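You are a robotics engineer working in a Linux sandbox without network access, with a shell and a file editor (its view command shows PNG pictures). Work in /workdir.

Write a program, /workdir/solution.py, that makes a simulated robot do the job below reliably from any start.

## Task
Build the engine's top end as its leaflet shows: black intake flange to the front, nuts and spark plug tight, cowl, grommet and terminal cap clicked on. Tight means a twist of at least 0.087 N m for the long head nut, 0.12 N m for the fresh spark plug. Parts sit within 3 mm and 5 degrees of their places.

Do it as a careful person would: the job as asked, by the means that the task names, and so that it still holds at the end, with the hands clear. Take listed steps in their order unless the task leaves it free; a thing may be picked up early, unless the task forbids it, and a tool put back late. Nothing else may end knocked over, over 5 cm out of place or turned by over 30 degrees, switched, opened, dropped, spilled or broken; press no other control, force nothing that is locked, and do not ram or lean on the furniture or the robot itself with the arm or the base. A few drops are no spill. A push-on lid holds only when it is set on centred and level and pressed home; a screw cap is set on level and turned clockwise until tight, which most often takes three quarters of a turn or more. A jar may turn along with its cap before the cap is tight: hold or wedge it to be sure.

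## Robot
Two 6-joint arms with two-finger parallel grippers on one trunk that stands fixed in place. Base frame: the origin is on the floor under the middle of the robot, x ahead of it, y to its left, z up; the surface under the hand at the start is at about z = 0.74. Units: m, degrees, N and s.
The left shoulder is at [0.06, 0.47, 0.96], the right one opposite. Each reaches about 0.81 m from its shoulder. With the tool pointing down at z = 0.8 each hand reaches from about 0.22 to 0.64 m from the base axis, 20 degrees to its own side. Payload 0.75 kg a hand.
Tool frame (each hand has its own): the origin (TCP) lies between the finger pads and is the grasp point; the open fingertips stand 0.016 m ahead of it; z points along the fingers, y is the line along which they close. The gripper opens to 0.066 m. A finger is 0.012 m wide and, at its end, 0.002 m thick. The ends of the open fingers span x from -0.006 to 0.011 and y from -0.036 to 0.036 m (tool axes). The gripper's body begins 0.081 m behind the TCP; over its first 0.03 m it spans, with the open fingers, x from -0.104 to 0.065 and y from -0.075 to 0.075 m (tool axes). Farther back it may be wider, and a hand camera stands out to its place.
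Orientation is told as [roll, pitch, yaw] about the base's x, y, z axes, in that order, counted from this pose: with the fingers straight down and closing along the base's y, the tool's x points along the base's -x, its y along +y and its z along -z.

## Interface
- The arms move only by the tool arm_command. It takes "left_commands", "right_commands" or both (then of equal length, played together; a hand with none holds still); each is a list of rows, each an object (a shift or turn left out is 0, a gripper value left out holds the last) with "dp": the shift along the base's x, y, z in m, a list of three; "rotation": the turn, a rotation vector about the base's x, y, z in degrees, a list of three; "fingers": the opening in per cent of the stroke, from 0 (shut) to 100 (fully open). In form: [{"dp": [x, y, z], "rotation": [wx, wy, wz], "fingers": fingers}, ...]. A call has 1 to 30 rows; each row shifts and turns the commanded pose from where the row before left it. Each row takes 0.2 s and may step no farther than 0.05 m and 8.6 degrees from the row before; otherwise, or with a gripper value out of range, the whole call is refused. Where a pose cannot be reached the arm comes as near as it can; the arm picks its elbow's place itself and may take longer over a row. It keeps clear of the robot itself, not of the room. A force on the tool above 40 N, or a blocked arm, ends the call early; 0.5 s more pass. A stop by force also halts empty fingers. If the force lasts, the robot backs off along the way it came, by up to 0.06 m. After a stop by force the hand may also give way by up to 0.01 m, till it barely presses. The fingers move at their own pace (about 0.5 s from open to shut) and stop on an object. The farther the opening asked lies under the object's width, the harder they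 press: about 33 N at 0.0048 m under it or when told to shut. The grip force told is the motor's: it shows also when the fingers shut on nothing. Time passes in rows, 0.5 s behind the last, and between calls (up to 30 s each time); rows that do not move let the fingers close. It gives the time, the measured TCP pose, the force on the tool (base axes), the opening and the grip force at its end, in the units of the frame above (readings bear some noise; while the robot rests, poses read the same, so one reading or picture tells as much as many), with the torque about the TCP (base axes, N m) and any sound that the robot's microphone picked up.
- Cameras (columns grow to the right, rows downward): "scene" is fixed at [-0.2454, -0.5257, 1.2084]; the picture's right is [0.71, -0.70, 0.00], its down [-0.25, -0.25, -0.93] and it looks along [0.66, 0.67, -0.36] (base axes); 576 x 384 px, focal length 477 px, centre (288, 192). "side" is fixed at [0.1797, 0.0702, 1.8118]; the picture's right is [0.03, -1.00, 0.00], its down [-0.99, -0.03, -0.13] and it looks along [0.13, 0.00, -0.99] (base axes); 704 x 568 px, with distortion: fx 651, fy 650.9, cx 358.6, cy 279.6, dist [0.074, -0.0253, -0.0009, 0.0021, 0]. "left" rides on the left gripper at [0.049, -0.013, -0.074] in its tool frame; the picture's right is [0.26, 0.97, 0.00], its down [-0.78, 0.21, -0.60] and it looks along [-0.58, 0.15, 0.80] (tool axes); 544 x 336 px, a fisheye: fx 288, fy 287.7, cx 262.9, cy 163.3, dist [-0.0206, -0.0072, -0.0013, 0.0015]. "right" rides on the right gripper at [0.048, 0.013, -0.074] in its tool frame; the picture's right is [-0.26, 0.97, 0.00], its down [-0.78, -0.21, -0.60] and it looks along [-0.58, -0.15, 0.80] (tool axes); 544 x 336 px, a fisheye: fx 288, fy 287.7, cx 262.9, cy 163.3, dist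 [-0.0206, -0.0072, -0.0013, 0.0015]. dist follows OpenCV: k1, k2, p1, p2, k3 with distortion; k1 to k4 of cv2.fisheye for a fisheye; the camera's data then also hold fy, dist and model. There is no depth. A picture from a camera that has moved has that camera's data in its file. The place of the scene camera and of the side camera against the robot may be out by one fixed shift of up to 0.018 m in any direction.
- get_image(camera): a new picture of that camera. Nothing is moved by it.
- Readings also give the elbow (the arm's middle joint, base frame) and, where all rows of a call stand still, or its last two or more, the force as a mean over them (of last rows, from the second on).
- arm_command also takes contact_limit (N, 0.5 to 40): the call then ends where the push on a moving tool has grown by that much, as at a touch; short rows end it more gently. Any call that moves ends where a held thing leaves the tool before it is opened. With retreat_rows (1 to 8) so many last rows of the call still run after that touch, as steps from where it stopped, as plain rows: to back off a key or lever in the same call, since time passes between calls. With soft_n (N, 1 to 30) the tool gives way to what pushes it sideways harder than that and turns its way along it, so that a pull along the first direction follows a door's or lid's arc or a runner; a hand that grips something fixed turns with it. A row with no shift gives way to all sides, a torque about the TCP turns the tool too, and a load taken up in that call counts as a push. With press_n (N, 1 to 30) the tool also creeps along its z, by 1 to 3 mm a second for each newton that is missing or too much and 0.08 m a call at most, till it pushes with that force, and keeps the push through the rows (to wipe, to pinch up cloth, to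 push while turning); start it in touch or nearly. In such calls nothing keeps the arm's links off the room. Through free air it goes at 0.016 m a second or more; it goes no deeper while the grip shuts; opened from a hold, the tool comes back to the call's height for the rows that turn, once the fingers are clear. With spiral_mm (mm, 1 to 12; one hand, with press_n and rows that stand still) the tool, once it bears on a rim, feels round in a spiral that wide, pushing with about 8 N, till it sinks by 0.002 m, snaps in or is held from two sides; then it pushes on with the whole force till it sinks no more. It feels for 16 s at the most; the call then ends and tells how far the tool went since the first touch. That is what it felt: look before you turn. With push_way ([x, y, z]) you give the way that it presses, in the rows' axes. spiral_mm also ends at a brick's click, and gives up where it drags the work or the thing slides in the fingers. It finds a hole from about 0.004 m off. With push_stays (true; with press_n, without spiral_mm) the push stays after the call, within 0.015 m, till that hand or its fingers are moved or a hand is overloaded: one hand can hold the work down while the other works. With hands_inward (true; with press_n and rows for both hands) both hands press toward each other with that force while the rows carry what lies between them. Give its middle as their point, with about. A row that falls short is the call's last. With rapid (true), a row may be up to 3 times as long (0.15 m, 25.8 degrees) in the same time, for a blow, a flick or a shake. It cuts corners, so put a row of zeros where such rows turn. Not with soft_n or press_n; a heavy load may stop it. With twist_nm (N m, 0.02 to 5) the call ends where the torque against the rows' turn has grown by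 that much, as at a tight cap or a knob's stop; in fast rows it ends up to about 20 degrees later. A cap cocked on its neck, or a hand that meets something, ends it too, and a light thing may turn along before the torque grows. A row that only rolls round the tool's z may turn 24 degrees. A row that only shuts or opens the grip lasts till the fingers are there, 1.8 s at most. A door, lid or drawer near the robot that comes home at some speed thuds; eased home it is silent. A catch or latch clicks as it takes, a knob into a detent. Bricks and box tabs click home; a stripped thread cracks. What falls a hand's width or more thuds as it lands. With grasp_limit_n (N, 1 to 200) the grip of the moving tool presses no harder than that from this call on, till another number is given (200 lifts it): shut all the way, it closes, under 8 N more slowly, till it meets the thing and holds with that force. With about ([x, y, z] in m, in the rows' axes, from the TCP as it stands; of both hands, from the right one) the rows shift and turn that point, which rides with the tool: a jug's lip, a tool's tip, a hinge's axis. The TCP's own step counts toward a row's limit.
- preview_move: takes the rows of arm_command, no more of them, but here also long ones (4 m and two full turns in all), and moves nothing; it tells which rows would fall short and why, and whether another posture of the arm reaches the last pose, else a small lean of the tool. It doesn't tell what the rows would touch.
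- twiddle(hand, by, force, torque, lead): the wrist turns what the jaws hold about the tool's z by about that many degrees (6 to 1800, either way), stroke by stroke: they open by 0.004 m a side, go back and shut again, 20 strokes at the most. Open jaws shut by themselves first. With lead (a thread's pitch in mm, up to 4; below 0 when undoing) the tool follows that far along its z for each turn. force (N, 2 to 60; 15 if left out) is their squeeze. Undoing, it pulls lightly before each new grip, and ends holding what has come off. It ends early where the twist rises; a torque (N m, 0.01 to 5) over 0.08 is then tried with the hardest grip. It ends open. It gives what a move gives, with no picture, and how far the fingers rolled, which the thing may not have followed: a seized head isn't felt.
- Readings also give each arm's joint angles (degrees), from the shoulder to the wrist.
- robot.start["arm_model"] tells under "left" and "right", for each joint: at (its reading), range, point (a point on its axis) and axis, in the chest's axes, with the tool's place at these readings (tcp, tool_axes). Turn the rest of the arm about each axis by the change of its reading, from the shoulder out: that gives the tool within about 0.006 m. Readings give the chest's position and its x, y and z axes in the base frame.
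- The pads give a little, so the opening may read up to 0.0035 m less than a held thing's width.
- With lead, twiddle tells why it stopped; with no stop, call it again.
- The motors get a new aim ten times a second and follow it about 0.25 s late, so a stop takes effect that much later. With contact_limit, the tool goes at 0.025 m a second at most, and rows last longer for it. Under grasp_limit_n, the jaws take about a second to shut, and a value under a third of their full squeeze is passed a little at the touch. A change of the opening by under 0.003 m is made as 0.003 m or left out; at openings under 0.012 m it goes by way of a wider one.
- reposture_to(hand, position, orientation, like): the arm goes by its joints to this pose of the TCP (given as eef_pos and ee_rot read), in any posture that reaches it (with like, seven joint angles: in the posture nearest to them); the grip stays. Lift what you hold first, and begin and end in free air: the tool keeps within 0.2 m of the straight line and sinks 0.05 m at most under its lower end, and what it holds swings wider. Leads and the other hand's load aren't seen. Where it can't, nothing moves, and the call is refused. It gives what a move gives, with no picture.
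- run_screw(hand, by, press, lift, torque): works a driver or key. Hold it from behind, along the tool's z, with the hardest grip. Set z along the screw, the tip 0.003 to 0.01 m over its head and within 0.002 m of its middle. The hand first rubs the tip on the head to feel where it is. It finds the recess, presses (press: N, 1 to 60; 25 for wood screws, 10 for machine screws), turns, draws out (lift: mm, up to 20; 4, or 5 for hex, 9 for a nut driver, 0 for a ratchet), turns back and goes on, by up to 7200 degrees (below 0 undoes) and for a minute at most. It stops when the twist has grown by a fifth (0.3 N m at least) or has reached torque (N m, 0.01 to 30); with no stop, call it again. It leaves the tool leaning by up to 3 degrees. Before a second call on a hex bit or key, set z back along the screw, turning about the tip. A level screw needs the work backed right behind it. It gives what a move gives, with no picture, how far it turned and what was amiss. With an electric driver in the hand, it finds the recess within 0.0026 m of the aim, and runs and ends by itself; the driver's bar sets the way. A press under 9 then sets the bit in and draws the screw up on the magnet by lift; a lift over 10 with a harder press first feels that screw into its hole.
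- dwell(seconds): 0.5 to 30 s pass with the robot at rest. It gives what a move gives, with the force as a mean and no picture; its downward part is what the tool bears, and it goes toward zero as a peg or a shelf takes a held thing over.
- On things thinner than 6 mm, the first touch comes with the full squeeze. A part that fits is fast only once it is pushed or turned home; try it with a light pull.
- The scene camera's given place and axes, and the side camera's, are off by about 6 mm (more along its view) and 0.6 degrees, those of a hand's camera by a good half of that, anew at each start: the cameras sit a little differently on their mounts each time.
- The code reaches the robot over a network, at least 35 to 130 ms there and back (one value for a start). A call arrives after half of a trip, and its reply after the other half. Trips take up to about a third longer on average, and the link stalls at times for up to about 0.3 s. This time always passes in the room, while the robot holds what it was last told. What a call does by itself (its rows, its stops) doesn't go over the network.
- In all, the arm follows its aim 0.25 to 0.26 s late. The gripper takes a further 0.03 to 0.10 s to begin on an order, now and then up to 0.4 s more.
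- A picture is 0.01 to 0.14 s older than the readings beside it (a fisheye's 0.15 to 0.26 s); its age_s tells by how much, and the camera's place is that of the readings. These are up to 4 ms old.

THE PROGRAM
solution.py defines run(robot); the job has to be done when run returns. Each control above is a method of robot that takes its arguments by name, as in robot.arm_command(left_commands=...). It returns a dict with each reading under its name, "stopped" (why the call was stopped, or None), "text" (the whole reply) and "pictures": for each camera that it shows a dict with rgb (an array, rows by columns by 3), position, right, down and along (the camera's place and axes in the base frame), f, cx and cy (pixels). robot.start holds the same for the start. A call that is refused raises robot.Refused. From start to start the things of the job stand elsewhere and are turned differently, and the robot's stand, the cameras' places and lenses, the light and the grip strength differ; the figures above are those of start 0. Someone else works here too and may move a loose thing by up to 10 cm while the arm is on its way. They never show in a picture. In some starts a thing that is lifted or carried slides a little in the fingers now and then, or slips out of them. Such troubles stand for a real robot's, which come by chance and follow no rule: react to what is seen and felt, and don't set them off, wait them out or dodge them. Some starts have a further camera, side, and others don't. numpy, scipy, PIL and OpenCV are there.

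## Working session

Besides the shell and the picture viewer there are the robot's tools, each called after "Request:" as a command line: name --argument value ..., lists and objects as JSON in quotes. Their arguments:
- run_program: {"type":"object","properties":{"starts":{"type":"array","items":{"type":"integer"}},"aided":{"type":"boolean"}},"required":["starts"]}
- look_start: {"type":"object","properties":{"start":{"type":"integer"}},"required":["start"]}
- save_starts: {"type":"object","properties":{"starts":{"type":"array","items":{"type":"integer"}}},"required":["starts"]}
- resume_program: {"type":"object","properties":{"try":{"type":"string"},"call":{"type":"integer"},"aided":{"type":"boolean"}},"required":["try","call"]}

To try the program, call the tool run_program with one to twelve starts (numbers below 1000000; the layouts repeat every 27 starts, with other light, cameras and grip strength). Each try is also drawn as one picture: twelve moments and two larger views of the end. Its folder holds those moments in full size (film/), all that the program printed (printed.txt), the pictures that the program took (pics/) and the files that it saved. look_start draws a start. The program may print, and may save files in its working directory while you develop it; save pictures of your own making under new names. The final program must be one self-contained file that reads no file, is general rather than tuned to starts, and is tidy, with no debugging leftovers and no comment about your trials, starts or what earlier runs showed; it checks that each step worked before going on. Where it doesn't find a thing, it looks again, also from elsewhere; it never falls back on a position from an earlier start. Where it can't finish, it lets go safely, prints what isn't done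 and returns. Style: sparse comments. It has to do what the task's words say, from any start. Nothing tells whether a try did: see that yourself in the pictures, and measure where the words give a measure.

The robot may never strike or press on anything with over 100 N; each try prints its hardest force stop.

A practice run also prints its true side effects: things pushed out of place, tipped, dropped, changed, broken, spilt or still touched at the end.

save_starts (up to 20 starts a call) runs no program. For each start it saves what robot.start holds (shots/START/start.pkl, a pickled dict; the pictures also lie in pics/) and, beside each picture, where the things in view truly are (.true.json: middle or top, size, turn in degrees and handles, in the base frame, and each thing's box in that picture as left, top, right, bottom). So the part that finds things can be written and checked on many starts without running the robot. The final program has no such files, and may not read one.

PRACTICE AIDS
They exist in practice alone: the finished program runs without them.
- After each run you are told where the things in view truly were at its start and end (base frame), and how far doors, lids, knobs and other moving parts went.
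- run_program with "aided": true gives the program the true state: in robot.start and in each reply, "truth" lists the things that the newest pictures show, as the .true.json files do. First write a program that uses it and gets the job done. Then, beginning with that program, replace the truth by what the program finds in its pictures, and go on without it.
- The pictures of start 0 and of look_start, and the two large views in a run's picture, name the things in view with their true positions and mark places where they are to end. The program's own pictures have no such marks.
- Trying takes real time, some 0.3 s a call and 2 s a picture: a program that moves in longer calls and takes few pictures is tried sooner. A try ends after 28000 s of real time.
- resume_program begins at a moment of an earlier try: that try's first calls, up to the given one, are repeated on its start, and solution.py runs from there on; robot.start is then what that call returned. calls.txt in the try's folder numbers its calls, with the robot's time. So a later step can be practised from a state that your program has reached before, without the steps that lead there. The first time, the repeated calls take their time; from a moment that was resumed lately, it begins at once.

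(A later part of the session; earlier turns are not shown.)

```bash
cd /workdir/w; cat src/k_plan.py; cat src/c_parts.py
```

```text
# ---------------------------------------------------------------- choosing grips

def effort(arm, tools, widths, rise, near, far):
    """The cost of having the tool at each of these poses, and of lifting it from there.

    The fingers must not reach into the relief near and should keep some way from the relief far.
    """
    Q = arm.calibration.joints(tools)
    margin = np.minimum(joint_margin(Q), joint_margin(arm.calibration.joints(shift(z=rise) @ tools)))
    cost = np.maximum(12 - margin, 0) ** 1.5 * 0.6 + np.maximum(np.abs(Q[..., 3]) - 45, 0) * 0.1 + np.abs(Q[..., 5]) * 0.02
    cost = np.where((margin > 0) & (tools[..., 2, 2] < -0.2), cost, np.inf)
    for width in np.unique(widths):
        at = np.isfinite(cost) & (widths == width)
        if at.any():
            points = carry(tools[at], finger_skin(round(width) + 7, 4))
            shut = carry(tools[at], finger_skin(round(width) + 3, 4))
            struck = np.maximum(near.depth(points, 0), far.depth(shut, 0)) + near.depth(carry(tools[at], PALM), 4)
            cost[at] += (struck * (15 + 3 * struck) + 2 * far.depth(points, 2) + 0.6 * far.depth(points, 6)
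                         + 12 * np.sqrt(near.arm_depth(arm, Q[at])) + 2 * np.sqrt(near.arm_depth(arm, Q[at], 10)))
    return cost


def over_a_stroke(cost):
    """For costs at turns of 15 degrees: the worst on the way from each to 60 degrees clockwise of it."""
    return np.max([np.roll(cost, k, 0) for k in range(5)], 0)


class Planner:
    """Finds the cheapest way to bring a part to its seat, at once or by setting it down for new grips."""
    REGRIP = 35

    def __init__(self, bench, part, seat):
        self.bench, self.part, self.seat, self.kind = bench, part, seat, part.kind
        self.clear = bench.relief([part])

    def at_seat(self, arm, tools, widths):
        """The poses that the seat allows, and the cost of each with each of these grips."""
        seat, bench = self.seat, self.bench
        pose = shift(z=seat.drop) @ seat.pose
        poses = pose @ (EVERY_15 if seat.lead else self.kind.turns)
        near = Relief(bench.bodies([self.part]) + [Part(self.kind, pose)] * (self.kind.radius > 15), bench.floor)
        far = self.clear if self.kind.radius < 15 else bench.relief([self.part] + bench.stack())
        cost = 1.5 * effort(arm, poses[:, None] @ tools, widths, seat.clear + 16 - pose[2, 3], near, far)
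        return poses, over_a_stroke(cost) if seat.lead else cost

    def at_rest(self, arm):
        kind = self.kind
        near = self.bench.relief() if kind.radius > 15 else self.clear
        askew = (kind.period == 60) * (wrapped(heading(kind.twins[:, None, :, 0]), 60) * kind.radius / 42) ** 2
        tools = (self.part.pose @ kind.twins)[:, None] @ kind.tools
        stale = sum(25 * (norm(tools[..., :3, 3] - T[:3, 3]) < 5) * ((tools[..., :3, :3] * T[:3, :3]).sum((-1, -2)) > 2.96) for T in self.bench.tried)
        flat = kind.height < 3 and self.part.foot < 9 and abs(self.part.pose[2, 2]) > 0.99
        return effort(arm, tools, kind.widths, 40, near, self.clear) + kind.costs + askew + stale + 150 * flat * ~kind.pinched + self.crowding(tools)

    def crowding(self, tools):
        """The cost of the fingers' coming near a rib as they shut on a washer. The relief is too coarse for that."""
        cost = 0
        for holder in self.bench.loose(RACK, RAILS) if self.kind is WASHER else ():
            points = carry(inverse(holder.pose) @ tools, np.r_[finger_ridges(12.6), finger_ridges(19.5)])
            for rib in holder.shape.solids[1:]:
                if norm(points.reshape(-1, 3).mean(0) - rib.middle) < 40:
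                    cost = cost + 8 * np.maximum(2.2 - (points @ rib.normals.T - rib.levels).max(-1).min(-1), 0) ** 3
        return cost

    def stages(self):
        """Places to set the part down, each as the poses that come to the same."""
        kind, bench = self.kind, self.bench
        if kind.height < 3:
            ribs = {RACK: RACK_RIBS, RAILS: RAIL_RIBS} if kind is WASHER else {RAILS: (-45, 45)}
            others = [p for p in bench.things if p is not self.part and p.kind not in (RACK, RAILS)]
            for pose in (holder.pose @ shift(0, y, RIB) for holder in bench.loose(*ribs) for y in ribs[holder.kind]):
                if all(norm(p.middle - pose[:3, 3]) > p.kind.radius + kind.radius + 6 for p in others):
                    yield shift(*pose[:3, 3]) @ turn('z', heading(pose[:, 0])) @ kind.turns
            if kind is COPPER_GASKET:
                return
        room = cv2.distanceTransform((self.clear.heights < 1).astype(np.uint8), cv2.DIST_L2, 3)
        for x, y in np.ndindex(5, 10):
            points = square_grid(24, 8).reshape(-1, 2).astype(int) + (55 * x - 150, 60 * y - 260)
            gaps = room[tuple((points - Relief.CORNER).T)]
            if gaps.max() > max(kind.radius + 14, 38):
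                spot = shift(*points[np.minimum(gaps, kind.radius + 50).argmax()])
                yaws = range(0, 360, 45) if kind is BARREL else (0, 30) if kind.period == 60 else (0, 45, 90, 135) if kind is BASE_GASKET else (0,)
                yield from (spot @ turn('z', yaw) @ kind.turns for yaw in yaws)
                yield from (spot @ turn('z', yaw) @ T @ kind.turns for T in self.askew() for yaw in range(0, 360, 60 if kind.lies else 45))

    def askew(self):
        """Other ways to set down a part that is not upright. One that is upside down is let go on its edge, and topples on."""
        kind, pose = self.kind, self.part.pose
        if lean(pose) < 45 or not (kind.lies or kind.falls):
            return []
        if kind.lies:
            return [kind.lying(0)]
        return [max(kind.falls, key=lambda T: T[2, :3] @ pose[2, :3])] + [kind.slanted(0, 72, spin) for spin in (0, 90) if lean(pose) > 135]

    def at_stage(self, arm, poses, tools, widths):
        tools = poses[:, None] @ tools
        return effort(arm, tools, widths, 30, self.clear, self.clear) + self.crowding(tools) + 100 * np.abs(tools[..., 2, 1])

    def first_leg(self, aside):
        """The cost of the whole way, and for its first leg the arm, the grip, the part's twin and the stage, if any.

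        A part that is to be put aside has to go to a stage.
        """
        arms, kind = self.bench.rig.arms, self.kind
        start = np.array([self.at_rest(arm) for arm in arms])
        end = np.array([self.at_seat(arm, kind.tools, kind.widths)[1].min(0) for arm in arms]) + 60 * kind.pinched
        options = [(start.min(1) + end + (np.inf if aside else 0), None)]
        if options[0][0].min() > self.REGRIP + 15:
            stages = []
            for poses in self.stages():
                down = up = np.array([self.at_stage(arm, poses, kind.tools, kind.widths).min(0) for arm in arms])
                if kind.height < 3:
                    down = np.minimum(up, [self.at_stage(arm, shift(z=10) @ poses, kind.tools, kind.widths).min(0) + 25 for arm in arms])
                stages.append((down + self.REGRIP, up + kind.costs, poses))
            for _ in range(2):
                end = np.min([end] + [down + (up + end).min() + self.REGRIP for down, up, _ in stages], 0)
            options += [(start.min(1) + down + (up + end).min(), poses) for down, up, poses in stages]
        cost, stage = min(options, key=lambda option: option[0].min())
        side, way = np.unravel_index(cost.argmin(), cost.shape)
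        log('plan', kind.name, arms[side].side, 'cost %.0f direct %.0f' % (cost.min(), options[0][0].min()), 'pick %.0f' % start[side, :, way].min(), 'way', way, 'w', kind.widths[way], 'end %.0f' % end.min(), 'tilt %.0f' % lean(kind.tools[way] @ DOWN), '' if stage is None else 'stage %s lean %.0f' % (stage[0, :3, 3].round(), lean(stage[0])))
        return cost.min(), arms[side], way, kind.twins[start[side, :, way].argmin()], stage


# ---------------------------------------------------------------- the hand and the engine

LENS_RIM = 1.02
TIP = np.array([3.0, 0.0, 16.75])
WIDE = 66.0


def finger_solids(gap, show=''):
    """Each finger is a wedge under a thick root; its pad leans in toward the tip."""
    out = []
    for s in (1, -1):
        def section(x0, x1, y0, y1):
            return rectangle(x1 - x0, y1 - y0, x=(x0 + x1) / 2, y=s * (gap + y0 + y1) / 2)
        waist = section(-23.6, 15.2, 5.3, 25.2)
        out.append(Solid(waist, -52, 0, section(-4.75, 4.7, 0.1, 2.8), show=show, place=shift(*TIP)))
        out.append(Solid(section(-31, 27, 7, 30), -72, -52, waist, show='', place=shift(*TIP)))
    return out


def finger_lines(gap):
    """The edges of the fingers that their own camera sees."""
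    def pad(x, slope, back):
        return [x + slope * back, gap / 2 + 0.07 + 0.101 * back, -back]

    def flank(back):
        return [4.69 + 0.2026 * back, gap / 2 + 2.79 + 0.431 * back, -back]
    lines = [(pad(-4.76, -0.362, 2), pad(-4.76, -0.362, 58), 22), (flank(2), flank(50), 22),
             (pad(-2.8, 0, 0), pad(2.7, 0, 0), 8), (pad(6.1, 0, 71.8), pad(17.1, 0, 71.8), 6),
             (pad(-4.91, 0.2026, 28), pad(-4.91, 0.2026, 58), 10), (pad(5.36, -0.364, 28), pad(5.36, -0.364, 50), 8)]
    return Wires([(TIP + np.multiply(a, [1, s, 1]), TIP + np.multiply(b, [1, s, 1]), n) for a, b, n in lines for s in (1, -1)])


STUDS = 20.0 * np.array([(1, 1), (-1, 1), (-1, -1), (1, -1)])
DECK, PISTON_TOP, STUD_TOP = 81.85, 109.95, 156.9
CRANK = shift(z=46) @ turn('y', 90)
CRANKCASE = Shape(
    Solid(rectangle(111.3, 131.4, x=9.8), 0.7, 5, pitch=4),
    Solid(rectangle(56.4, 60.4, 6), DECK - 8, DECK, holes=[(0, 0, 18.45)], show='thc'),
    Solid(rectangle(62, 62), 5, DECK - 6, show=''),
    Solid(rectangle(44, 96), 5, 14, show=''),
    rod(16.78, DECK - 8, PISTON_TOP, show='tsc'),
    rod(42, 28, 61, place=CRANK, show=''), rod(18, -44, -28, place=CRANK, show=''), rod(7, -60, -44, place=CRANK, show=''),
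    *[rod(2.57, DECK, STUD_TOP - 1.4, x=x, y=y, show='s', pitch=2.5) for x, y in STUDS],
    *[rod(2.75, STUD_TOP - 1.4, STUD_TOP, 1.6, x=x, y=y, pitch=0.4) for x, y in STUDS],
    *[rod(4.75, 5, 9.7, x=9.8 + 46.15 * a, y=56 * b, pitch=4) for a in (1, -1) for b in (1, -1)])


# ---------------------------------------------------------------- the parts

def tool_pose(point, azimuth, tilt, roll=0.0):
    """The tool at a point, leaning by tilt from straight down so that it points along the azimuth."""
    return shift(*point) @ turn('z', azimuth) @ turn('y', -np.asarray(tilt)) @ turn('z', roll) @ DOWN


def grips(point, width, azimuths=(0,), bite=5.0, tilts=range(-60, 61, 6), dislike=0, asides=(0,)):
    """Ways to hold a part at a point that lies bite behind the fingertips: pose of the tool, width, cost, and False for no pinch."""
    return [(tool_pose(point, azimuth, tilt) @ shift(*[aside, 0, bite] - TIP), width,
             dislike + 4 * abs(aside) + abs(tilt) * (0.3 if tilt > 0 else 0.45), False)
            for aside in asides for azimuth in azimuths for tilt in tilts]


def pinches(width, azimuth, dislike, per_degree=1.5):
    """Ways to take a thin part off a surface, with the fingertips' lower corner on that surface."""
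    out = []
    for side in 1, -1:
        for tilt, inset in (0, 3.7), (0, 2.2), (6, 0.5), (12, 0), (18, 0), (26, -0.5), (34, -0.5):
            tool = tool_pose((-side * inset, 0, 0.4), 0, side * tilt) @ shift(*-TIP - [side * 4.7, 0, 0])
            out.append((turn('z', azimuth) @ tool, width, dislike + per_degree * tilt + 5 * (3.7 - inset), True))
    return out


def endwise(length, radius):
    """Ways to hold a part that lies on its side by its two ends."""
    return [(turn('z', spin) @ shift(z=length / 2) @ turn('x', 90) @ tool, *rest) for spin in range(0, 360, 90)
            for tool, *rest in grips((0, 0, radius), length, bite=3, tilts=range(-48, 49, 12), dislike=20)]


def stud_holes(radius):
    return [(x, y, radius) for x, y in STUDS]


class Kind:
    """A sort of thing, in a frame at the middle of its foot.

    It looks the same when turned by period (0: round) or, if it flips, upside down. It may stand at any of the levels,
    or lie with its axis at the height lies, or in one of its falls: pairs of a slant and a spin about its axis.
    sure is the share of its edges that has to show.
    """

    def __init__(self, name, period, *solids, tint, sure, count=1, squeeze=200, ways=(), flips=False, lies=None, levels=(0,), falls=()):
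        self.name, self.period, self.squeeze, self.flips, self.lies = name, period, squeeze, flips, lies
        self.tint, self.sure, self.count = np.array(tint), sure, count
        self.shape = Shape(*solids)
        self.height, self.radius = float(self.shape.corners[:, 2].max()), float(norm(self.shape.corners[:, :2]).max())
        if ways:
            self.tools, self.widths, self.costs, self.pinched = map(np.array, zip(*ways))
        self.turns = turn('z', np.arange(0, 360, period or 15))
        self.twins = EVERY_15 if period == 60 else self.turns  # the jaws turn a hexagon to their own yaw
        if flips:
            self.twins = np.r_[self.twins, shift(z=self.height) @ turn('x', 180) @ self.twins]
        yaws = np.arange(0, period or 1, min(20, 300 / self.radius))
        self.rests = [shift(z=z) @ turn('z', yaw) for z in levels for yaw in yaws]
        if lies:
            self.rests += [self.lying(yaw) for yaw in range(0, 180 if flips else 360, 12)]
        self.falls = [self.slanted(yaw, *fall) for fall in falls
                      for yaw in (yaws if fall[0] == 180 else np.arange(0, 360, min(12, 200 / self.radius)))]

    def slanted(self, yaw, slant, spin):
        T = turn('z', yaw) @ turn('y', slant) @ turn('z', spin) @ shift(z=-self.height / 2)
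        return shift(z=-carry(T, self.shape.corners)[:, 2].min()) @ T

    def lying(self, yaw):
        return shift(z=self.lies) @ turn('z', yaw) @ turn('y', 90) @ turn('z', 30) @ shift(z=-self.height / 2)


STEEP = range(-138, 139, 6)
FLAT = range(30, 61, 6)
OVER = [tilt for tilt in range(-174, 181, 6) if abs(tilt) > 40]
RIB = 15.0
BORE = [(0, 0, 17.13)] + stud_holes(3.47)
INTAKE = shift(z=23) @ turn('y', -90)

BASE_GASKET = Kind(
    'base gasket', 180,
    Solid(rectangle(55.8, 59.8, 6), 0, 1.5, holes=[(0, 0, 19.1)] + stud_holes(3.75)),
    ways=grips((0, 0, 0.7), 60, bite=8, dislike=4) + grips((0, 0, 0.7), 56, [90], 8) + grips((0, -15, 0.7), 56, [90], 8, FLAT, 20)
    + pinches(60, 0, 30) + pinches(56, 90, 30),
    squeeze=6, levels=(0, RIB), tint=(0, -0.5, -0.1), sure=0.6)
BARREL = Kind(
    'barrel', 360,
    Solid(rectangle(56.6, 60.4, 6.7), 1, 12.2, holes=BORE, show='bhc'), Solid(rectangle(58.1, 64, 7.5), 12.2, 47.8, holes=BORE, show='tsc'),
    Solid(rectangle(53.8, 53.8, 5.9), 47.8, 48, holes=BORE, show='thc'),
    Solid(rectangle(23, 27.8, 3), 29, 34.2, place=INTAKE, show='ts'), rod(6, 34.2, 34.3, place=INTAKE, show='t'),
    ways=grips((0, 0, 42), 58, [90, 270], 4) + grips((0, 24, 41), 16, [0, 180], 6, dislike=15)
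    + grips((0, -24, 41), 16, [0, 180], 6, dislike=15) + grips((0, 0, 25), 64, [0, 180], 0, OVER, 70) + endwise(48, 23),
    falls=[(90, 0), (90, 90), (90, 180), (90, 270), (180, 0)], tint=(-0.15, -0.03, 0.09), sure=0.52)
COPPER_GASKET = Kind(
    'copper gasket', 180,
    Solid(rectangle(53.9, 53.9, 6), 0, 1, holes=[(0, 0, 17.6)] + stud_holes(3.75)),
    ways=grips((0, 0, 0.5), 54, [0, 90], 8) + pinches(54, 0, 30, 12) + pinches(54, 90, 30, 12),
    squeeze=6, levels=(0, RIB), tint=(-0.2, 0.25, -0.17), sure=0.6)
COPPER_GASKET.rests = [rest for rest in COPPER_GASKET.rests if abs(rest[0, 0]) > 0.68]  # it is square, and goes on turned as it lies
HEAD = Kind(
    'head', 180,
    Solid(rectangle(58, 64, 7.2), 2.2, 13.8, holes=stud_holes(3.62), show='tbshc'), Solid(rectangle(54, 54, 6), 0, 2.2, show=''),
    rod(11.3, 13.8, 27.2, show='ts'), rod(8, 27.2, 27.25, holes=[(0, 0, 7.07)], show='hc'),
    ways=grips((0, 0, 22.5), 22, range(0, 180, 15), 4) + grips((0, 0, 7), 58, [90], 2, OVER, 30) + endwise(13.8, 24),
    falls=[(90, 0), (90, 90), (180, 0)], tint=(-0.15, -0.04, 0.11), sure=0.5)
WASHER = Kind(
    'washer', 0,
    rod(6.95, 0, 1.6, holes=[(0, 0, 3.46)], show='tbhc', pitch=1),
    ways=grips((0, 0, 0.8), 14, bite=3.3, asides=(0, -2, 2)) + pinches(14, 0, 15),
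    count=4, squeeze=12, flips=True, levels=(0, 6, RIB), tint=(0, -0.03, 0.13), sure=0.62)
WASHER.rests += [shift(z=z) @ turn('z', yaw) @ turn('x', slant) for z, slant in ((9.6, 31), (11, 45)) for yaw in range(0, 360, 90)]
NUT = Kind(
    'nut', 60,
    Solid(polygon(10, 6), 0, 16, holes=[(0, 0, 2.97)], show='tbshc', pitch=1),
    ways=grips((0, 0, 11), 10, bite=3, tilts=STEEP) + grips((0, 0, 10), 10, bite=1, tilts=STEEP, dislike=6),
    count=4, flips=True, lies=5.0, tint=(-0.25, 0.08, -0.35), sure=0.4)
PLUG = Kind(
    'spark plug', 60,
    rod(6.65, 0, 7.85, show='bs'), rod(8.95, 7.85, 11.9, show='bs'), Solid(polygon(18.9, 6), 11.9, 19, show='tbsc'),
    rod(7.35, 19, 25.8, 5.3, show='s'), rod(5.3, 25.8, 36.9, show='ts'), rod(2.85, 39, 45.1, show='ts'),
    ways=grips((0, 0, 16.5), 19, bite=3, tilts=STEEP) + grips((0, 0, 32), 10.6, bite=4, tilts=STEEP, dislike=25),
    lies=9.5, levels=(0, 4.7), falls=[(slant, 30) for slant in (55, 74, 104, 118)], tint=(-0.1, 0, 0.07), sure=0.44)
COWL = Kind(
    'cowl', 180,
    Solid(rectangle(64.8, 70.9, 9.1), 0, 32.7, holes=[(0, 0, 14.7)], show='tbs'), rod(18.8, 32.7, 43, holes=[(0, 0, 14.7)], show='tshc'),
    *[Solid(rectangle(43.5, 3, y=y), 32.6, 32.7, show='t') for y in (-30.1, -24.05, 24.05, 30.1)],
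    ways=grips((0, 0, 39.5), 37.6, range(0, 180, 15), 3) + grips((0, 0, 40.5), 37.6, [0, 90], 1, OVER, 20)
    + grips((0, 0, 15), 64.8, [90], 0, OVER, 90) + endwise(32.7, 31),
    falls=[(90, 0), (90, 90), (180, 0)], tint=(-0.9, 0.84, 0.2), sure=0.5)
GROMMET = Kind(
    'grommet', 0,
    rod(20.9, 6.6, 13.4, holes=[(0, 0, 11.7)], show='tbs'), rod(20.9, 13.4, 15, 18.3, holes=[(0, 0, 11.7)], show='th'),
    rod(14.5, 0, 6.6, holes=[(0, 0, 11.8)], show='bsh'),
    ways=grips((0, 0, 11), 41.8, bite=2.5) + grips((-11, 0, 11), 39, bite=2.5, tilts=FLAT, dislike=20)
    + grips((0, 16.3, 11), 9.2, bite=2.5, dislike=25) + grips((0, -16.3, 11), 9.2, bite=2.5, dislike=25)
    + grips((0, 0, 8.5), 41.8, [0], 1.5, OVER, 20),
    squeeze=10, falls=[(90, 0), (180, 0)], tint=(-1.05, 0, 0.08), sure=0.55)
CAP = Kind(
    'terminal cap', 0,
    rod(8.7, 0, 30, show='bs'), rod(8.7, 30, 32.5, 6.4, show='tbs'), rod(8, 0, 0.1, holes=[(0, 0, 6)], show='hc'),
    ways=grips((0, 0, 23), 17.4, bite=4, tilts=STEEP), lies=8.7, tint=(-0.45, 0.42, -0.45), sure=0.6)

RACK_RIBS, RAIL_RIBS = (-66, -22, 22, 66), (-60, -30, 30, 60)
RACK = Kind(
    'washer rack', 180,
    Solid(rectangle(24, 160), 0, 6, show='tsc'), *[Solid(rectangle(24, 8.4, y=y), 6, RIB, show='tsc') for y in RACK_RIBS],
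    tint=(-0.2, 0.1, -0.09), sure=0.46)
RAILS = Kind(
    'gasket rails', 180,
    Solid(rectangle(40, 160), 0, 6, show='tsc'), *[Solid(rectangle(40, 8, y=y), 6, RIB, show='tsc') for y in RAIL_RIBS],
    tint=(-0.2, 0.1, -0.12), sure=0.36)
BLOCK = Kind('plug block', 90, Solid(rectangle(34, 34), 0, 15.6, show='tbsc'), tint=(-0.4, 0.13, -0.14), sure=0.55)

GASKETS, HOLDERS = (BASE_GASKET, COPPER_GASKET), (RAILS, RACK, BLOCK)
KINDS = BARREL, COWL, BASE_GASKET, COPPER_GASKET, HEAD, GROMMET, *HOLDERS, CAP, PLUG, NUT, WASHER
# What tells a part from its reverse: the barrel's orange port and the cap's dark mouth.
MARKS = {BARREL: (INTAKE @ shift(z=34.5), turn('z', 180), (0, 1, -1), 0.35), CAP: (DOWN, shift(z=CAP.height) @ DOWN, (-1, 0, 0), 1.02)}
SHARES_GROUND = {RAILS: GASKETS, BASE_GASKET: (RAILS,), COPPER_GASKET: (RAILS,), PLUG: (BLOCK,), WASHER: (RACK, RAILS)}


class Part(Frame):
    def __init__(self, kind, pose):
        super().__init__(pose, kind.shape)
        self.kind, self.mounted, self.staged, self.doubted = kind, False, False, False

    @property
    def middle(self):
        return carry(self.pose, [0, 0, self.kind.height / 2])

    @property
    def foot(self):
        return self.pose[2, 3]

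    @property
    def sure(self):
        """A washer that leans is dull and shows less."""
        return self.kind.sure * (0.7 if self.kind is WASHER and abs(self.pose[2, 2]) < 0.92 else 1)

    def settle(self):
        """Takes a resting part as level where its lean is too small to be real."""
        axis, middle = self.pose[:3, 2] * np.sign(self.pose[2, 2]), self.middle
        if norm(axis[:2]) * max(self.kind.radius, self.kind.height) < 1.3:
            self.local = nudged(self.local, np.r_[np.degrees(np.cross(axis, [0, 0, 1])), 0, 0, 0])
            self.local = shift(*middle - self.middle) @ self.local


class Seat:
    """Where a part goes. On the way down it has to pass gates, each from an upper height of its foot to a lower."""

    def __init__(self, kind, z, gates, clear=STUD_TOP, xy=(0, 0), drop=0.0, lead=None):
        self.kind, self.pose, self.gates, self.clear, self.drop, self.lead = kind, shift(*xy, z), gates, clear, drop, lead
        self.z, self.part, self.done, self.clicks = z, None, False, 0

    def is_met(self):
        """Whether its part is on it, or hangs where the next part or a turn will bring it down."""
        miss = (self.part.pose - self.pose)[:3, 3]
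        slant = 42 if self.kind is WASHER else 25 if self.kind.height < 3 else 7
        return norm(miss[:2]) < 3 and miss[2] < self.drop + 2.5 and lean(self.part.pose) < slant


def seats():
    head, plate, plug_top = DECK + 50.5, DECK + 64.5, 198.0
    crosswise = STUDS[[0, 2, 1, 3]]
    return [Seat(BASE_GASKET, DECK, [(STUD_TOP, 150)], drop=15),
            Seat(BARREL, DECK + 1.5, [(STUD_TOP, 148), (PISTON_TOP, 103)]),
            Seat(COPPER_GASKET, DECK + 49.5, [(STUD_TOP, 149)], drop=10),
            Seat(HEAD, head, [(STUD_TOP, 149)]),
            *[Seat(WASHER, plate, [(STUD_TOP, 152.8)], xy=xy, drop=7.3) for xy in crosswise],
            *[Seat(NUT, plate + 1.6, [(STUD_TOP, 152)], xy=xy, drop=6.4, lead=1.0) for xy in crosswise],
            Seat(PLUG, 152.8, [(161.7, 155)], clear=165, drop=5, lead=1.25),
            Seat(COWL, 136.2, [(146.5, 141)], clear=plug_top, drop=1),
            Seat(GROMMET, 174, [(179.2, 176)], clear=plug_top, drop=2),
            Seat(CAP, 182, [(190.5, 184.5)], clear=plug_top, drop=1.7)]
```

```bash
cd /workdir/w; cat full.py; echo ------; cat lab.py; echo ------; cat b62.py; echo -----; cat b59.py; echo ----; cat x3.py; echo ----; cat dev.py; cat build.sh
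```

```text
RESUME = os.path.exists('/workdir/w/resume.txt') and open('/workdir/w/resume.txt').read().split()
_print = print
def print(*a, **k):
    if not str(a[0]).startswith("Trying"): _print(*a, **k)
class Late(BaseException): pass
_deliver, _secure = Job.deliver, Job.secure
def deliver(self, seat):
    if time.time() - DEV['t0'] > LIMIT: raise Late()
    log('=== deliver', self.seats.index(seat), seat.kind.name, 't=%.0f' % self.rig.reply['time_s'], 'real %.0f' % (time.time() - DEV['t0']))
    save(self.bench, 'c%d' % DEV['calls'], self.seats); return _deliver(self, seat)
def secure(self, seat):
    if seat.lead or seat.kind in PRESS_GAP: save(self.bench, 'c%d' % DEV['calls'], self.seats)
    return _secure(self, seat)
Job.deliver, Job.secure = deliver, secure
SKIP, SPECIAL, LIMIT, TRIES = (), None, 9000, 6
def run(robot):
    try:
        if RESUME and robot.start['time_s'] > 1:
            job = Job.__new__(Job); job.bench = load(robot, int(RESUME[0]), RESUME[1]); job.rig, job.seats = job.bench.rig, job.bench.seats
        else:
            job = Job(robot); job.get_ready()
        Job.TRIES = TRIES
        try:
            if SPECIAL: SPECIAL(job)
            for i, seat in enumerate(job.seats if not SPECIAL else ()):
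                try:
                    if not seat.done and i not in SKIP: job.mount(seat)
                except Trouble as trouble:
                    log('STOPPED', trouble)
                    if seat.kind not in (WASHER, NUT, GROMMET, BASE_GASKET, COPPER_GASKET, COWL): break
        except Late: log('LATE')
        job.stand_clear()
        print('done', sum(s.done for s in job.seats), 't=%.0f' % job.rig.reply['time_s'], 'real %.0f' % (time.time() - DEV['t0']), 'cpu %.0f' % time.process_time())
    except Exception:
        log(traceback.format_exc()); print(traceback.format_exc()[-700:])
------


def secure(self, seat): return True
Job.secure = secure
DROP = {}
_sweep = sweep
def sweep(arm, path):
    plan = arm.held and DROP.get(arm.held.kind)
    if plan:
        P = (arm.calibration.hand(np.array(path)) @ arm.held.local)[:, :3, 3]; r = plan[0]
        near = np.flatnonzero(norm(P[:, :2]) < r) if r > 1 else [int(r * len(path))]
        if len(near):
            plan.pop(0); k = near[0]; log('DROP', arm.held.kind.name, P[k].round()); arm.bias, arm.drift = np.zeros(6), np.eye(4)
            arm.follow(list(path[:k + 1]) + [arm.gap + 12] + list(path[k + 1:k + 2])); arm.slipped = True
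            raise Trouble('the part was dropped on purpose')
    _sweep(arm, path)
def upset(job, seat, slant, spins, near=None):
    bench, kind = job.bench, seat.kind; part = bench.find(kind)[0]; pl = Planner(bench, part, seat); best = []
    log('=== upset', kind.name, slant, spins)
    spots = {tuple(s[0, :2, 3].round()) for s in Planner(bench, Part(COWL, part.pose), seat).stages()}
    for arm in job.rig.arms:
        start = pl.at_rest(arm)
        for spot in spots:
            poses = shift(*spot) @ np.array([kind.slanted(yaw, slant, spin) for yaw in range(START % 30, 360, 30) for spin in spins])
            c = pl.at_stage(arm, poses, kind.tools, kind.widths) + start.min(0) + 40 * np.random.RandomState(START).rand(len(poses), 1) + (0 if near is None else norm(np.subtract(spot, near)))
            i, way = np.unravel_index(c.argmin(), c.shape); best.append((c.min(), arm, way, poses[i]))
    c, arm, way, goal = min(best, key=lambda b: b[0]); log('upset cost', c, goal[:3, 3].round())
    views = bench.examine(arm, part); twin = kind.twins[pl.at_rest(arm)[:, way].argmin()]
    if kind is BARREL and not getattr(part, 'again', 0): part.again = 1; return upset(job, seat, slant, spins)
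    pick(bench, arm, part, way, twin, views); set_down(bench, arm, goal, look=False)
    return arm, part
def attempt(job, i, *upsetting):
    seat = job.seats[i]
    try:
        if upsetting: job.bench.forget(upset(job, seat, *upsetting)[1], True)
    except Trouble as trouble: log('TROUBLE upset', trouble)
    try: job.mount(seat); return True
    except Trouble as trouble:
        log('STOPPED', trouble)
        try: job.free_hands(seat)
        except Trouble: pass
_searches = Bench.searches
def searches(self, kind):
    for s in _searches(self, kind):
        save(self, 's%d' % DEV['calls']); log('search', len(s[0]), s[1:], np.mean(s[0], 0).round()); yield s
        if s[1] == 240: break
Bench.searches = searches
------

LIMIT = 2100; TRIES = 9
_loose = Bench.loose
Bench.loose = lambda self, *kinds: [p for p in _loose(self, *kinds) if not getattr(p, 'veiled', 0)]
VAR = [None]
_shut_on = shut_on
def shut_on(arm, kind, width, pinch):
    if not pinch or VAR[0] is None: return _shut_on(arm, kind, width, pinch)
    press, squeeze, force = VAR[0]
    if press: arm.shove(TIP, [0, 0, -press])
    arm.fingers(width - squeeze, 200)
    if force: arm.fingers(0, force)
def pinch_lab(job, k, seat, V):
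    bench, kind = job.bench, seat.kind
    for p in _loose(bench, kind)[1:]: p.veiled = True
    arm, part = upset(job, seat, 0, (0,), (-60, 130 if k % 2 else -130))
    for j in range(40):
        if time.time() - DEV['t0'] > LIMIT: break
        VAR[0] = V[(j + k) % len(V)]; want = (0, 12, 26)[j // len(V) % 3]; bench.tried = []; ok = False
        try:
            job.free_hands(seat)
            part = bench.find(kind)[0]; arm = job.rig.left if part.middle[1] > 20 else job.rig.right
            views = bench.examine(arm, part); pl = Planner(bench, part, seat); c = pl.at_rest(arm) + 999 * ~kind.pinched + 10 * np.abs(np.array([lean(t @ DOWN) for t in kind.tools]) - want)
            i, way = np.unravel_index(c.argmin(), c.shape); home = part.pose @ kind.twins[i]
            pick(bench, arm, part, way, kind.twins[i], views)
            arm.rig.call('dwell', seconds=1.0); lift(arm, 4); ok = True; arm.look()
            log('PINCH', VAR[0], 'tilt %.0f' % lean(kind.tools[way] @ DOWN), 'ok', arm.gap, float(arm.reading('grip_force')), error_of(part))
            set_down(bench, arm, home, look=False)
        except Trouble as trouble:
            if not ok: log('PINCH', VAR[0], 'tilt %.0f' % lean(kind.tools[way] @ DOWN), 'no', trouble)
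def copper_rounds(job):
    bench, seat = job.bench, job.seats[2]
    attempt(job, 0, 0, (0,), (-60, -130)); attempt(job, 1); Job.TRIES = 14; attempt(job, 2, 0, (0,), (-60, 130 if START % 2 else -130)); attempt(job, 3)
    for i in 4, 5, 6:
        rest = _loose(bench, WASHER)
        for p in rest: p.veiled = p is not rest[0]
        attempt(job, i, 0, (0,), (-120, 100 * (i - 5)))
def hem(job, kind, i, gap):
    bench, seat = job.bench, job.seats[i]; part = bench.find(seat.kind)[0]; pl = Planner(bench, part, seat); best = []; K = seat.kind
    for target in _loose(bench, kind):
        relief = bench.relief([part]); poses = []
        for a in range(0, 360, 30):
            for r in np.arange(10, 70, 1.):
                T = shift(*target.middle[:2]) @ turn('z', a) @ shift(r)
                if relief.depth(carry(T, K.shape.edges[:, :3]) * [1, 1, 0] + [0, 0, .5], gap) == 0 and r > 0.7 * K.radius:
                    if r < 0.8 * K.radius + 14 and T[0, 3] > -230 + K.radius and T[1, 3] > -320 + K.radius: poses.append(T)
                    break
        for arm in job.rig.arms if poses else ():
            P = (np.array(poses)[:, None] @ K.turns[::len(K.turns) // 8 + 1]).reshape(-1, 4, 4)
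            c = pl.at_stage(arm, P, K.tools, K.widths) + pl.at_rest(arm).min(0) - 30 * (lean(target.pose) > 45)
            j, way = np.unravel_index(c.argmin(), c.shape); best.append((c.min(), arm, way, P[j], target))
    c, arm, way, goal, target = min(best, key=lambda b: b[0]); log('=== hem', K.name, c, goal[:3, 3].round(), target.middle.round())
    views = bench.examine(arm, part); twin = K.twins[pl.at_rest(arm)[:, way].argmin()]
    pick(bench, arm, part, way, twin, views); set_down(bench, arm, goal)
    return target
_at_rest = Planner.at_rest
def at_rest(self, arm):
    return _at_rest(self, arm) + 400 * bool(getattr(self.part, 'hemmed', 0) and self.bench.next_to(self.part))
Planner.at_rest = at_rest
def lowered(job):
    for i, seat in enumerate(job.seats[1:], 1):
        d = 1.5 if i < 3 else 2.5; seat.z -= d; seat.pose[2, 3] -= d; seat.drop += d * (3 < i < 12)
        if i > 11: seat.gates = [(a - d, b - d) for a, b in seat.gates]
    attempt(job, 1); attempt(job, 3)
def hem_lab(job):
    bench = job.bench; lowered(job)
    for j in range(2):
        rest = _loose(bench, NUT); target = None
        for p in rest: p.veiled = False
        try: target = hem(job, NUT, (13, 14)[j], 2); target.hemmed = 1
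        except Exception: log('TROUBLE hem', traceback.format_exc()[-300:])
        for p in rest: p.veiled = p is not target and target is not None
        attempt(job, 8 + j)
    attempt(job, 13); attempt(job, 14)
_stages = Planner.stages
FORCED = []
def stages(self):
    if FORCED and not self.bench.rig.bumps and FORCED[0][0] is self.kind:
        return iter([shift(*FORCED[0][1]) @ turn('z', yaw) @ self.kind.turns for yaw in range(0, 360, 45)])
    return _stages(self)
Planner.stages = stages
def stale_lab(job):
    bench = job.bench
    for i, kind, d in ((1, COWL, (25, 10)), (8, GROMMET, (14, 5)), (15, COWL, (-20, 30)), (9, HEAD, (15, -22)), (3, CAP, (12, 15))):
        seat = job.seats[i]
        try:
            other = bench.find(kind)[0]; bench.things.remove(other); FORCED[:] = [(seat.kind, other.middle[:2] + d)]; log('=== stale', seat.kind.name, 'onto', kind.name, other.middle.round())
            part = min(bench.find(seat.kind), key=lambda p: min(lean(p.pose), 180 - lean(p.pose)))
            job.convey(Planner(bench, part, seat), aside=True)
        except Trouble as trouble: log('TROUBLE', trouble)
        except IndexError: log('TROUBLE not found')
        FORCED.clear()
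        for _ in range(3):
            try: job.free_hands(seat); bench.look_into_bumps(); break
            except Trouble as trouble: log('TROUBLE', trouble)
        log('THINGS', [p.kind.name for p in bench.things])
        if time.time() - DEV['t0'] > LIMIT: break
def SPECIAL(job):
    k = [600, 601, 602, 603, 604, 605, 606, 607, 608, 609, 610, 587].index(START); bench = job.bench
    if k < 3: return pinch_lab(job, k, job.seats[4], [(5, 3, 6), (0, 3, None), (0, 3, 6), (5, 3, None)])
    if k < 5: return pinch_lab(job, k, job.seats[0], [(5, 1.8, 3), (0, 1.6, None), (5, 1.8, 1.5), (0, 1.8, 3)])
    if k < 7: return copper_rounds(job)
    if k < 9: return hem_lab(job)
    if k < 11: return stale_lab(job)
    lowered(job); Job.secure = _secure; attempt(job, 13); attempt(job, 14)
-----

LIMIT = 7600; TRIES = 8
----
exec(open('w/dev.py').read()); log=print
import re,random
def contrast(part, views, d=1.5):
    out=[np.zeros((1,3))]
    for view in views:
        edges = view.outline(part)
        P = carry(part.pose, edges[:, :3])
        side = unit(np.cross(P - view.eye, edges[:, 3:] @ part.pose[:3, :3].T))
        A,B=P+d*side,P-d*side; a,b=(hidden(part, X + 60 * unit(X - view.eye), view.eye) for X in (A,B))
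        D=(view.at(view.tints, view.project(A))-view.at(view.tints, view.project(B)))*(a*1.-b)[:,None]
        out.append(D[a!=b])
    D=np.concatenate(out); return [round(float((D[:,2]<-t).mean()),2) for t in (.08,.15,.25)]
T=[];F=[]
for d in sorted(glob.glob('runs/0[56]*_start*')):
    try: lines=open(d+'/log.txt').read().split('\n')
    except: continue
    for l in lines:
        m=re.match(r'\[\d+\|(\d+)\] examine nut \w+ \[\(np.float64\(([\d.]+)\).*TRUE\[(.*?)\] err\[(.*?)\]',l)
        if m:
            P=np.array(m[3].split(),float); e=np.array(m[4].split(),float); r=(int(d[5:8]),int(d.split('start')[-1]),int(m[1]),float(m[2]),P+e)
            if norm(e)<4 and r[3]<.71: T.append(r)
            elif norm(e)>=4 and r[3]<.62: F.append(r)
ims=[]
for tag,L in (('T',T),('F',F)):
  for run,s,n,sup,P in L:
    try: vs=[nv(run,s,n-2),nv(run,s,n-1)]
    except Exception: continue
    NUT.sure=.3; f=detect(NUT,[shift(*P[:2],max(P[2]-8,0)*(P[2]>10))@r for r in NUT.rests],vs,[],lambda p:True)
    if f: print(tag,run,s,n,sup,round(f[0][0],2),P.round(),contrast(f[0][1],vs)); ims+=[over(vs[1],P,25,[f[0][1]],160)]*(tag=='F')
while len(ims)%8: ims.append(ims[0]*0)
cv2.imwrite('w/m.png',np.vstack([np.hstack(ims[i:i+8]) for i in range(0,len(ims),8)]))
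S=built(4); V=[raw(63,1007,c) for c in (1361,1365)]; [anchor(v,S) for v in V]
f=detect(NUT,[shift(-52,-108)@r for r in NUT.rests],V,S,lambda p:True); print(f[0][0],contrast(f[0][1],V))
----
import glob,pickle,sys,os,time
sys.path.insert(0,'/workdir/w')
for f in sorted(glob.glob('/workdir/w/src/[a-y]_*.py')): exec(compile(open(f).read(),f,'exec'))
from mont import mont
np.set_printoptions(precision=2,suppress=True,linewidth=200)
def rpy_pose(p,rpy):
    T=np.eye(4); T[:3,:3]=Rotation.from_euler('xyz',rpy,degrees=True).as_matrix(); T=T@DOWN; T[:3,3]=np.array(p)*1e3; return T
def cam_pose(p):
    T=np.eye(4); T[:3,:3]=Rotation.from_matrix(np.c_[p['right'],p['down'],p['along']]).as_matrix(); T[:3,3]=np.array(p['position'])*1e3; return T
def old(run,i,start='*'):
    f=sorted(glob.glob('/workdir/runs/%03d_start%s/%02d_*.pkl'%(run,start,i)))[0]; r=pickle.load(open(f,'rb')); h=list(r['pictures'])[0]; p=r['pictures'][h]
    T=rpy_pose(r[h+'_eef_pos'],r[h+'_ee_rot']); v=View(p,T,inverse(T)@cam_pose(p),r[h+'_finger_gap']*1e3); v.r=r; v.h=h; v.read=T; v.p=p; v.name='%d_%d'%(run,i); return v
def drawv(v,bodies,size=500,blockers=(),pad=15,gamma=1.,box=None,dots=True):
    U=[];C=[]
    for b in bodies:
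        e=v.outline(b,list(bodies)+list(blockers))
        if len(e):
            P,uv,n,_=v.across(b.pose,e); d,t=v.find_edges(uv,n,1.5); U.append(uv); C.append((t>.15)&(abs(d)<.8))
    if not U: U=[np.array([[0,0],[543,335.]])]; C=[np.zeros(2,bool)]
    uv=np.concatenate(U); ok=np.concatenate(C); c=uv if box is None else v.project(box)
    x0,y0=np.clip(c.min(0)-pad,0,[500,290]).astype(int); x1,y1=np.clip(c.max(0)+pad,[x0+20,y0+20],[544,336]).astype(int)
    s=size/max(x1-x0,y1-y0); a=v.rgb[y0:y1,x0:x1,::-1]
    if gamma!=1: a=((a/255.)**gamma*255).astype(np.uint8)
    a=cv2.resize(a,None,fx=s,fy=s,interpolation=cv2.INTER_CUBIC)
    if dots:
      for p,k in zip(uv,ok): cv2.circle(a,tuple(int(x) for x in ((p-[x0,y0]+.5)*s-.5)*16),18,(0,255,0) if k else (255,0,255),-1,cv2.LINE_AA,4)
    return np.ascontiguousarray(a[::-1,::-1])
def fitshape(make,par,names,pairs,free,reaches=(4,3,2,2,1.5,1.5),blockers=lambda v:(),pri=3.):
    """pairs: (view, body); make(par,view)->Shape"""
    frames=list(free); nf=len(names); p0=dict(par)
    for reach in reaches:
        N=nf+6*len(frames); H=np.zeros((N,N)); g=np.zeros(N); cache={}; res=[]
        for v,b in pairs:
            key=v.gap if getattr(make,'gap',0) else 0
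            if key not in cache:
                s0=make(par,v); D=[]
                for n in names:
                    for eps in (1e-3,-1e-3):
                        s1=make({**par,n:par[n]+eps},v)
                        if s1.edges.shape==s0.edges.shape and abs(s1.edges[:,:3]-s0.edges[:,:3]).max()<.3: break
                    D.append((s1.edges[:,:3]-s0.edges[:,:3])/eps if s1.edges.shape==s0.edges.shape else 0*s0.edges[:,:3])
                s0.edges=np.c_[s0.edges,np.arange(len(s0.edges))]; cache[key]=s0,np.array(D).reshape(nf,len(s0.edges),3)
            s0,D=cache[key]; b.shape=s0; T=b.pose
            e=s0.edges[s0.facing(carry(inverse(T),v.eye))]; e=e[v.shows(v.project(carry(T,e[:,:3])))]
            for o in [b]+list(blockers(v)):
                k=inverse(o.pose); e=e[~o.shape.hides(carry(k@T,e[:,:3]),carry(k,v.eye))]
            if len(e)<4: continue
            P,uv,n,sl=v.across(T,e); d,t=v.find_edges(uv,n,reach); J=np.zeros((len(P),N)); i=e[:,-1].astype(int)
            J[:,:nf]=((D[:,i]@T[:3,:3].T)*sl).sum(2).T
            for k,f in enumerate(frames):
                sg=(f in b.chain())-(f in v.camera.chain())
                if sg:
                    A=f.parent.pose[:3,:3] if f.parent else np.eye(3); J[:,nf+6*k:nf+6*k+6]=sg*np.c_[np.radians(np.cross(P-f.pose[:3,3],sl))@A,sl@A]
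            w=t/(1+(d/(.3*reach))**2)/(.4*reach)**2; c=np.flatnonzero(abs(J).sum(0)); H[np.ix_(c,c)]+=J[:,c].T@(J[:,c]*w[:,None]); g+=J.T@(w*d); res.append(abs(d[t>.3])); v.sup=np.mean((t>.15)&(abs(d)<.8))
        pr=np.concatenate([np.full(nf,pri**-2.)]+[np.asarray(free[f][1],float)**-2 for f in frames]); dr=np.concatenate([[par[n]-p0[n] for n in names]]+[offset(f.local,free[f][0]) for f in frames])
        x=np.linalg.solve(H+np.diag(pr),g-pr*dr)
        for i,n in enumerate(names): par[n]+=x[i]
        for k,f in enumerate(frames): f.local=nudged(f.local,x[nf+6*k:nf+6*k+6])
    C=np.linalg.inv(H+np.diag(pr))
    print(' '.join('%s=%.2f(%.2f)'%(n,par[n],C[i,i]**.5) for i,n in enumerate(names)),'| med %.3f'%np.median(np.concatenate(res)),'sup %.2f'%np.mean([v.sup for v,b in pairs if hasattr(v,'sup')]))
def nv(run,start,i):
    d='/workdir/runs/%03d_start%d/v%04d'%(run,start,i); r=pickle.load(open(d+'.pkl','rb')); p=dict(r['pic']); p['rgb']=cv2.imread(d+'.png')[:,:,::-1]
    v=View(p,r['hand'],r['mount'],r['gap']); v.r=r; v.q=r['q']; v.side=r['side']; v.n=i; return v
def crop(v,P,R,size=450,gamma=.75):
    c=v.project(np.array(P,float)); s=size/2/(R*288/norm(np.array(P)-v.eye))
    A=np.array([[-s,0,size/2+s*c[0]],[0,-s,size/2+s*c[1]]]); a=cv2.warpAffine(np.ascontiguousarray(v.rgb[:,:,::-1]),A,(size,size),flags=cv2.INTER_CUBIC)
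    return ((a/255.)**gamma*255).astype(np.uint8),A
def over(v,P,R,bodies,size=450,gamma=.75):
    a,A=crop(v,P,R,size,gamma)
    for b in bodies:
        e=v.outline(b,bodies)
        if len(e):
            _,uv,n,_=v.across(b.pose,e); d,t=v.find_edges(uv,n,1.5)
            for p,k in zip(uv,(t>.15)&(abs(d)<.8)): cv2.circle(a,tuple(int(x) for x in (A@np.r_[p,1])*16),16,(0,255,0) if k else (255,0,255),-1,cv2.LINE_AA,4)
    return a
NAMED = dict(base=BASE_GASKET, barrel=BARREL, copper=COPPER_GASKET, head=HEAD, washer=WASHER, nut=NUT, plug=PLUG, cowl=COWL, grommet=GROMMET, cap=CAP)
def st(run,start,tag):
    S=pickle.load(open('/workdir/runs/%03d_start%d/%s.state'%(run,start,tag),'rb')); out=[]
    for n,T,m,h in S['parts']:
        p=Part([k for k in KINDS if k.name==n][0],T); p.mounted=m; p.side=h; out.append(p)
    return out
class Fake:
    def __init__(s): s.start={}
    def put(s,side,q,gap=66.):
        T=shift(60,470 if side=='left' else -470,960)@links(q)[2]
        s.start.update({side+'_eef_pos':T[:3,3]/1e3,side+'_ee_rot':Rotation.from_matrix((T@DOWN)[:3,:3]).as_euler('xyz',degrees=True),side+'_finger_gap':gap/1e3,side+'_force':[0,0,0]})
def offline(run,start,tag):
    global START,ORIGIN,log,DEV
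    src=open('/workdir/w/devhook.py').read(); DEV={}; START=start; log=lambda *a:print(*a)
    exec(src[src.index('LAY='):src.index('START =')],globals()); ORIGIN=np.array([440+LAY[start%27][0],30+LAY[start%27][1],740.])
    exec(src[src.index('NAMED = '):src.index('def shot(')],globals())
    f=Fake(); S=pickle.load(open('/workdir/runs/%03d_start%d/%s.state'%(run,start,tag),'rb'))
    for side,c in zip(('left','right'),S['arms']): f.put(side,c['command'])
    globals()['shot']=lambda *a,**k:None
    return load(f,run,tag)
SURV={s:(34 if s<=116 else 35 if s in(118,119,120,121,123,125) else 36) for s in range(108,135)}
def survey(start):
    run=SURV[start]; out=[]
    for l in open('/workdir/runs/%03d_start%d/log.txt'%(run,start)):
        if ' survey ' in l and 'SAVED' not in l:
            a,b=l.split()[2:4]; out+=[nv(run,start,i) for i in range(int(a),int(b))]
    b=offline(run,start,'survey')
    for v in out: v.arm=getattr(b.rig,v.side); v.hand.local=v.arm.calibration.hand(v.q)
    return b,out
def raw(run,start,call,gap=66.,like=None):
    """a view of a final-build try, with the hand roughly where the readings put it"""
    import json
    src=open('/workdir/w/devhook.py').read(); exec(src[src.index('LAY='):src.index('START =')],globals()); O=np.array([440+LAY[start%27][0],30+LAY[start%27][1],740.])
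    d='/workdir/runs/%03d_start%s/'%(run,start); calls=[int(l.split()[0]) for l in open(d+'calls.txt') if 'get_image' in l]
    pics=sorted(glob.glob(d+'pics/*.png'),key=lambda f:int(f.split('/')[-1].split('_')[0])); f=dict(zip(calls,pics[len(pics)-len(calls):]))[call]
    p=json.load(open(f[:-3]+'json')); p['rgb']=cv2.imread(f)[:,:,::-1]; side=f.split('_')[-1][:-4]
    mount=[v for v in (nv(62,600,3),nv(62,600,20)) if v.side==side][0].r['mount']
    v=View(p,shift(*-O)@cam_pose(p)@inverse(mount),mount,gap); v.n=call; v.side=side; return v
def built(n):
    out=[Frame(np.eye(4),CRANKCASE)]
    for s in seats()[:n]: p=Part(s.kind,s.pose); p.mounted=True; out.append(p)
    return out
def anchor(v,stack):
    for reach in (60,30,12): s=fit_view(v,stack,reach=reach,turns=np.arange(-9,10,3) if reach>20 else (0,))[0]
    return s
#!/bin/bash
# build.sh [exp file]: dev build; without an argument the final program
cd /workdir
if [ -n "$1" ]; then cat w/src/[a-y]_*.py w/devhook.py "$@" > solution.py
else cat w/src/[a-y]_*.py | grep -vE '^\s*(log|shot)\(' > solution.py; fi
python -c "import ast;ast.parse(open('solution.py').read())"
```

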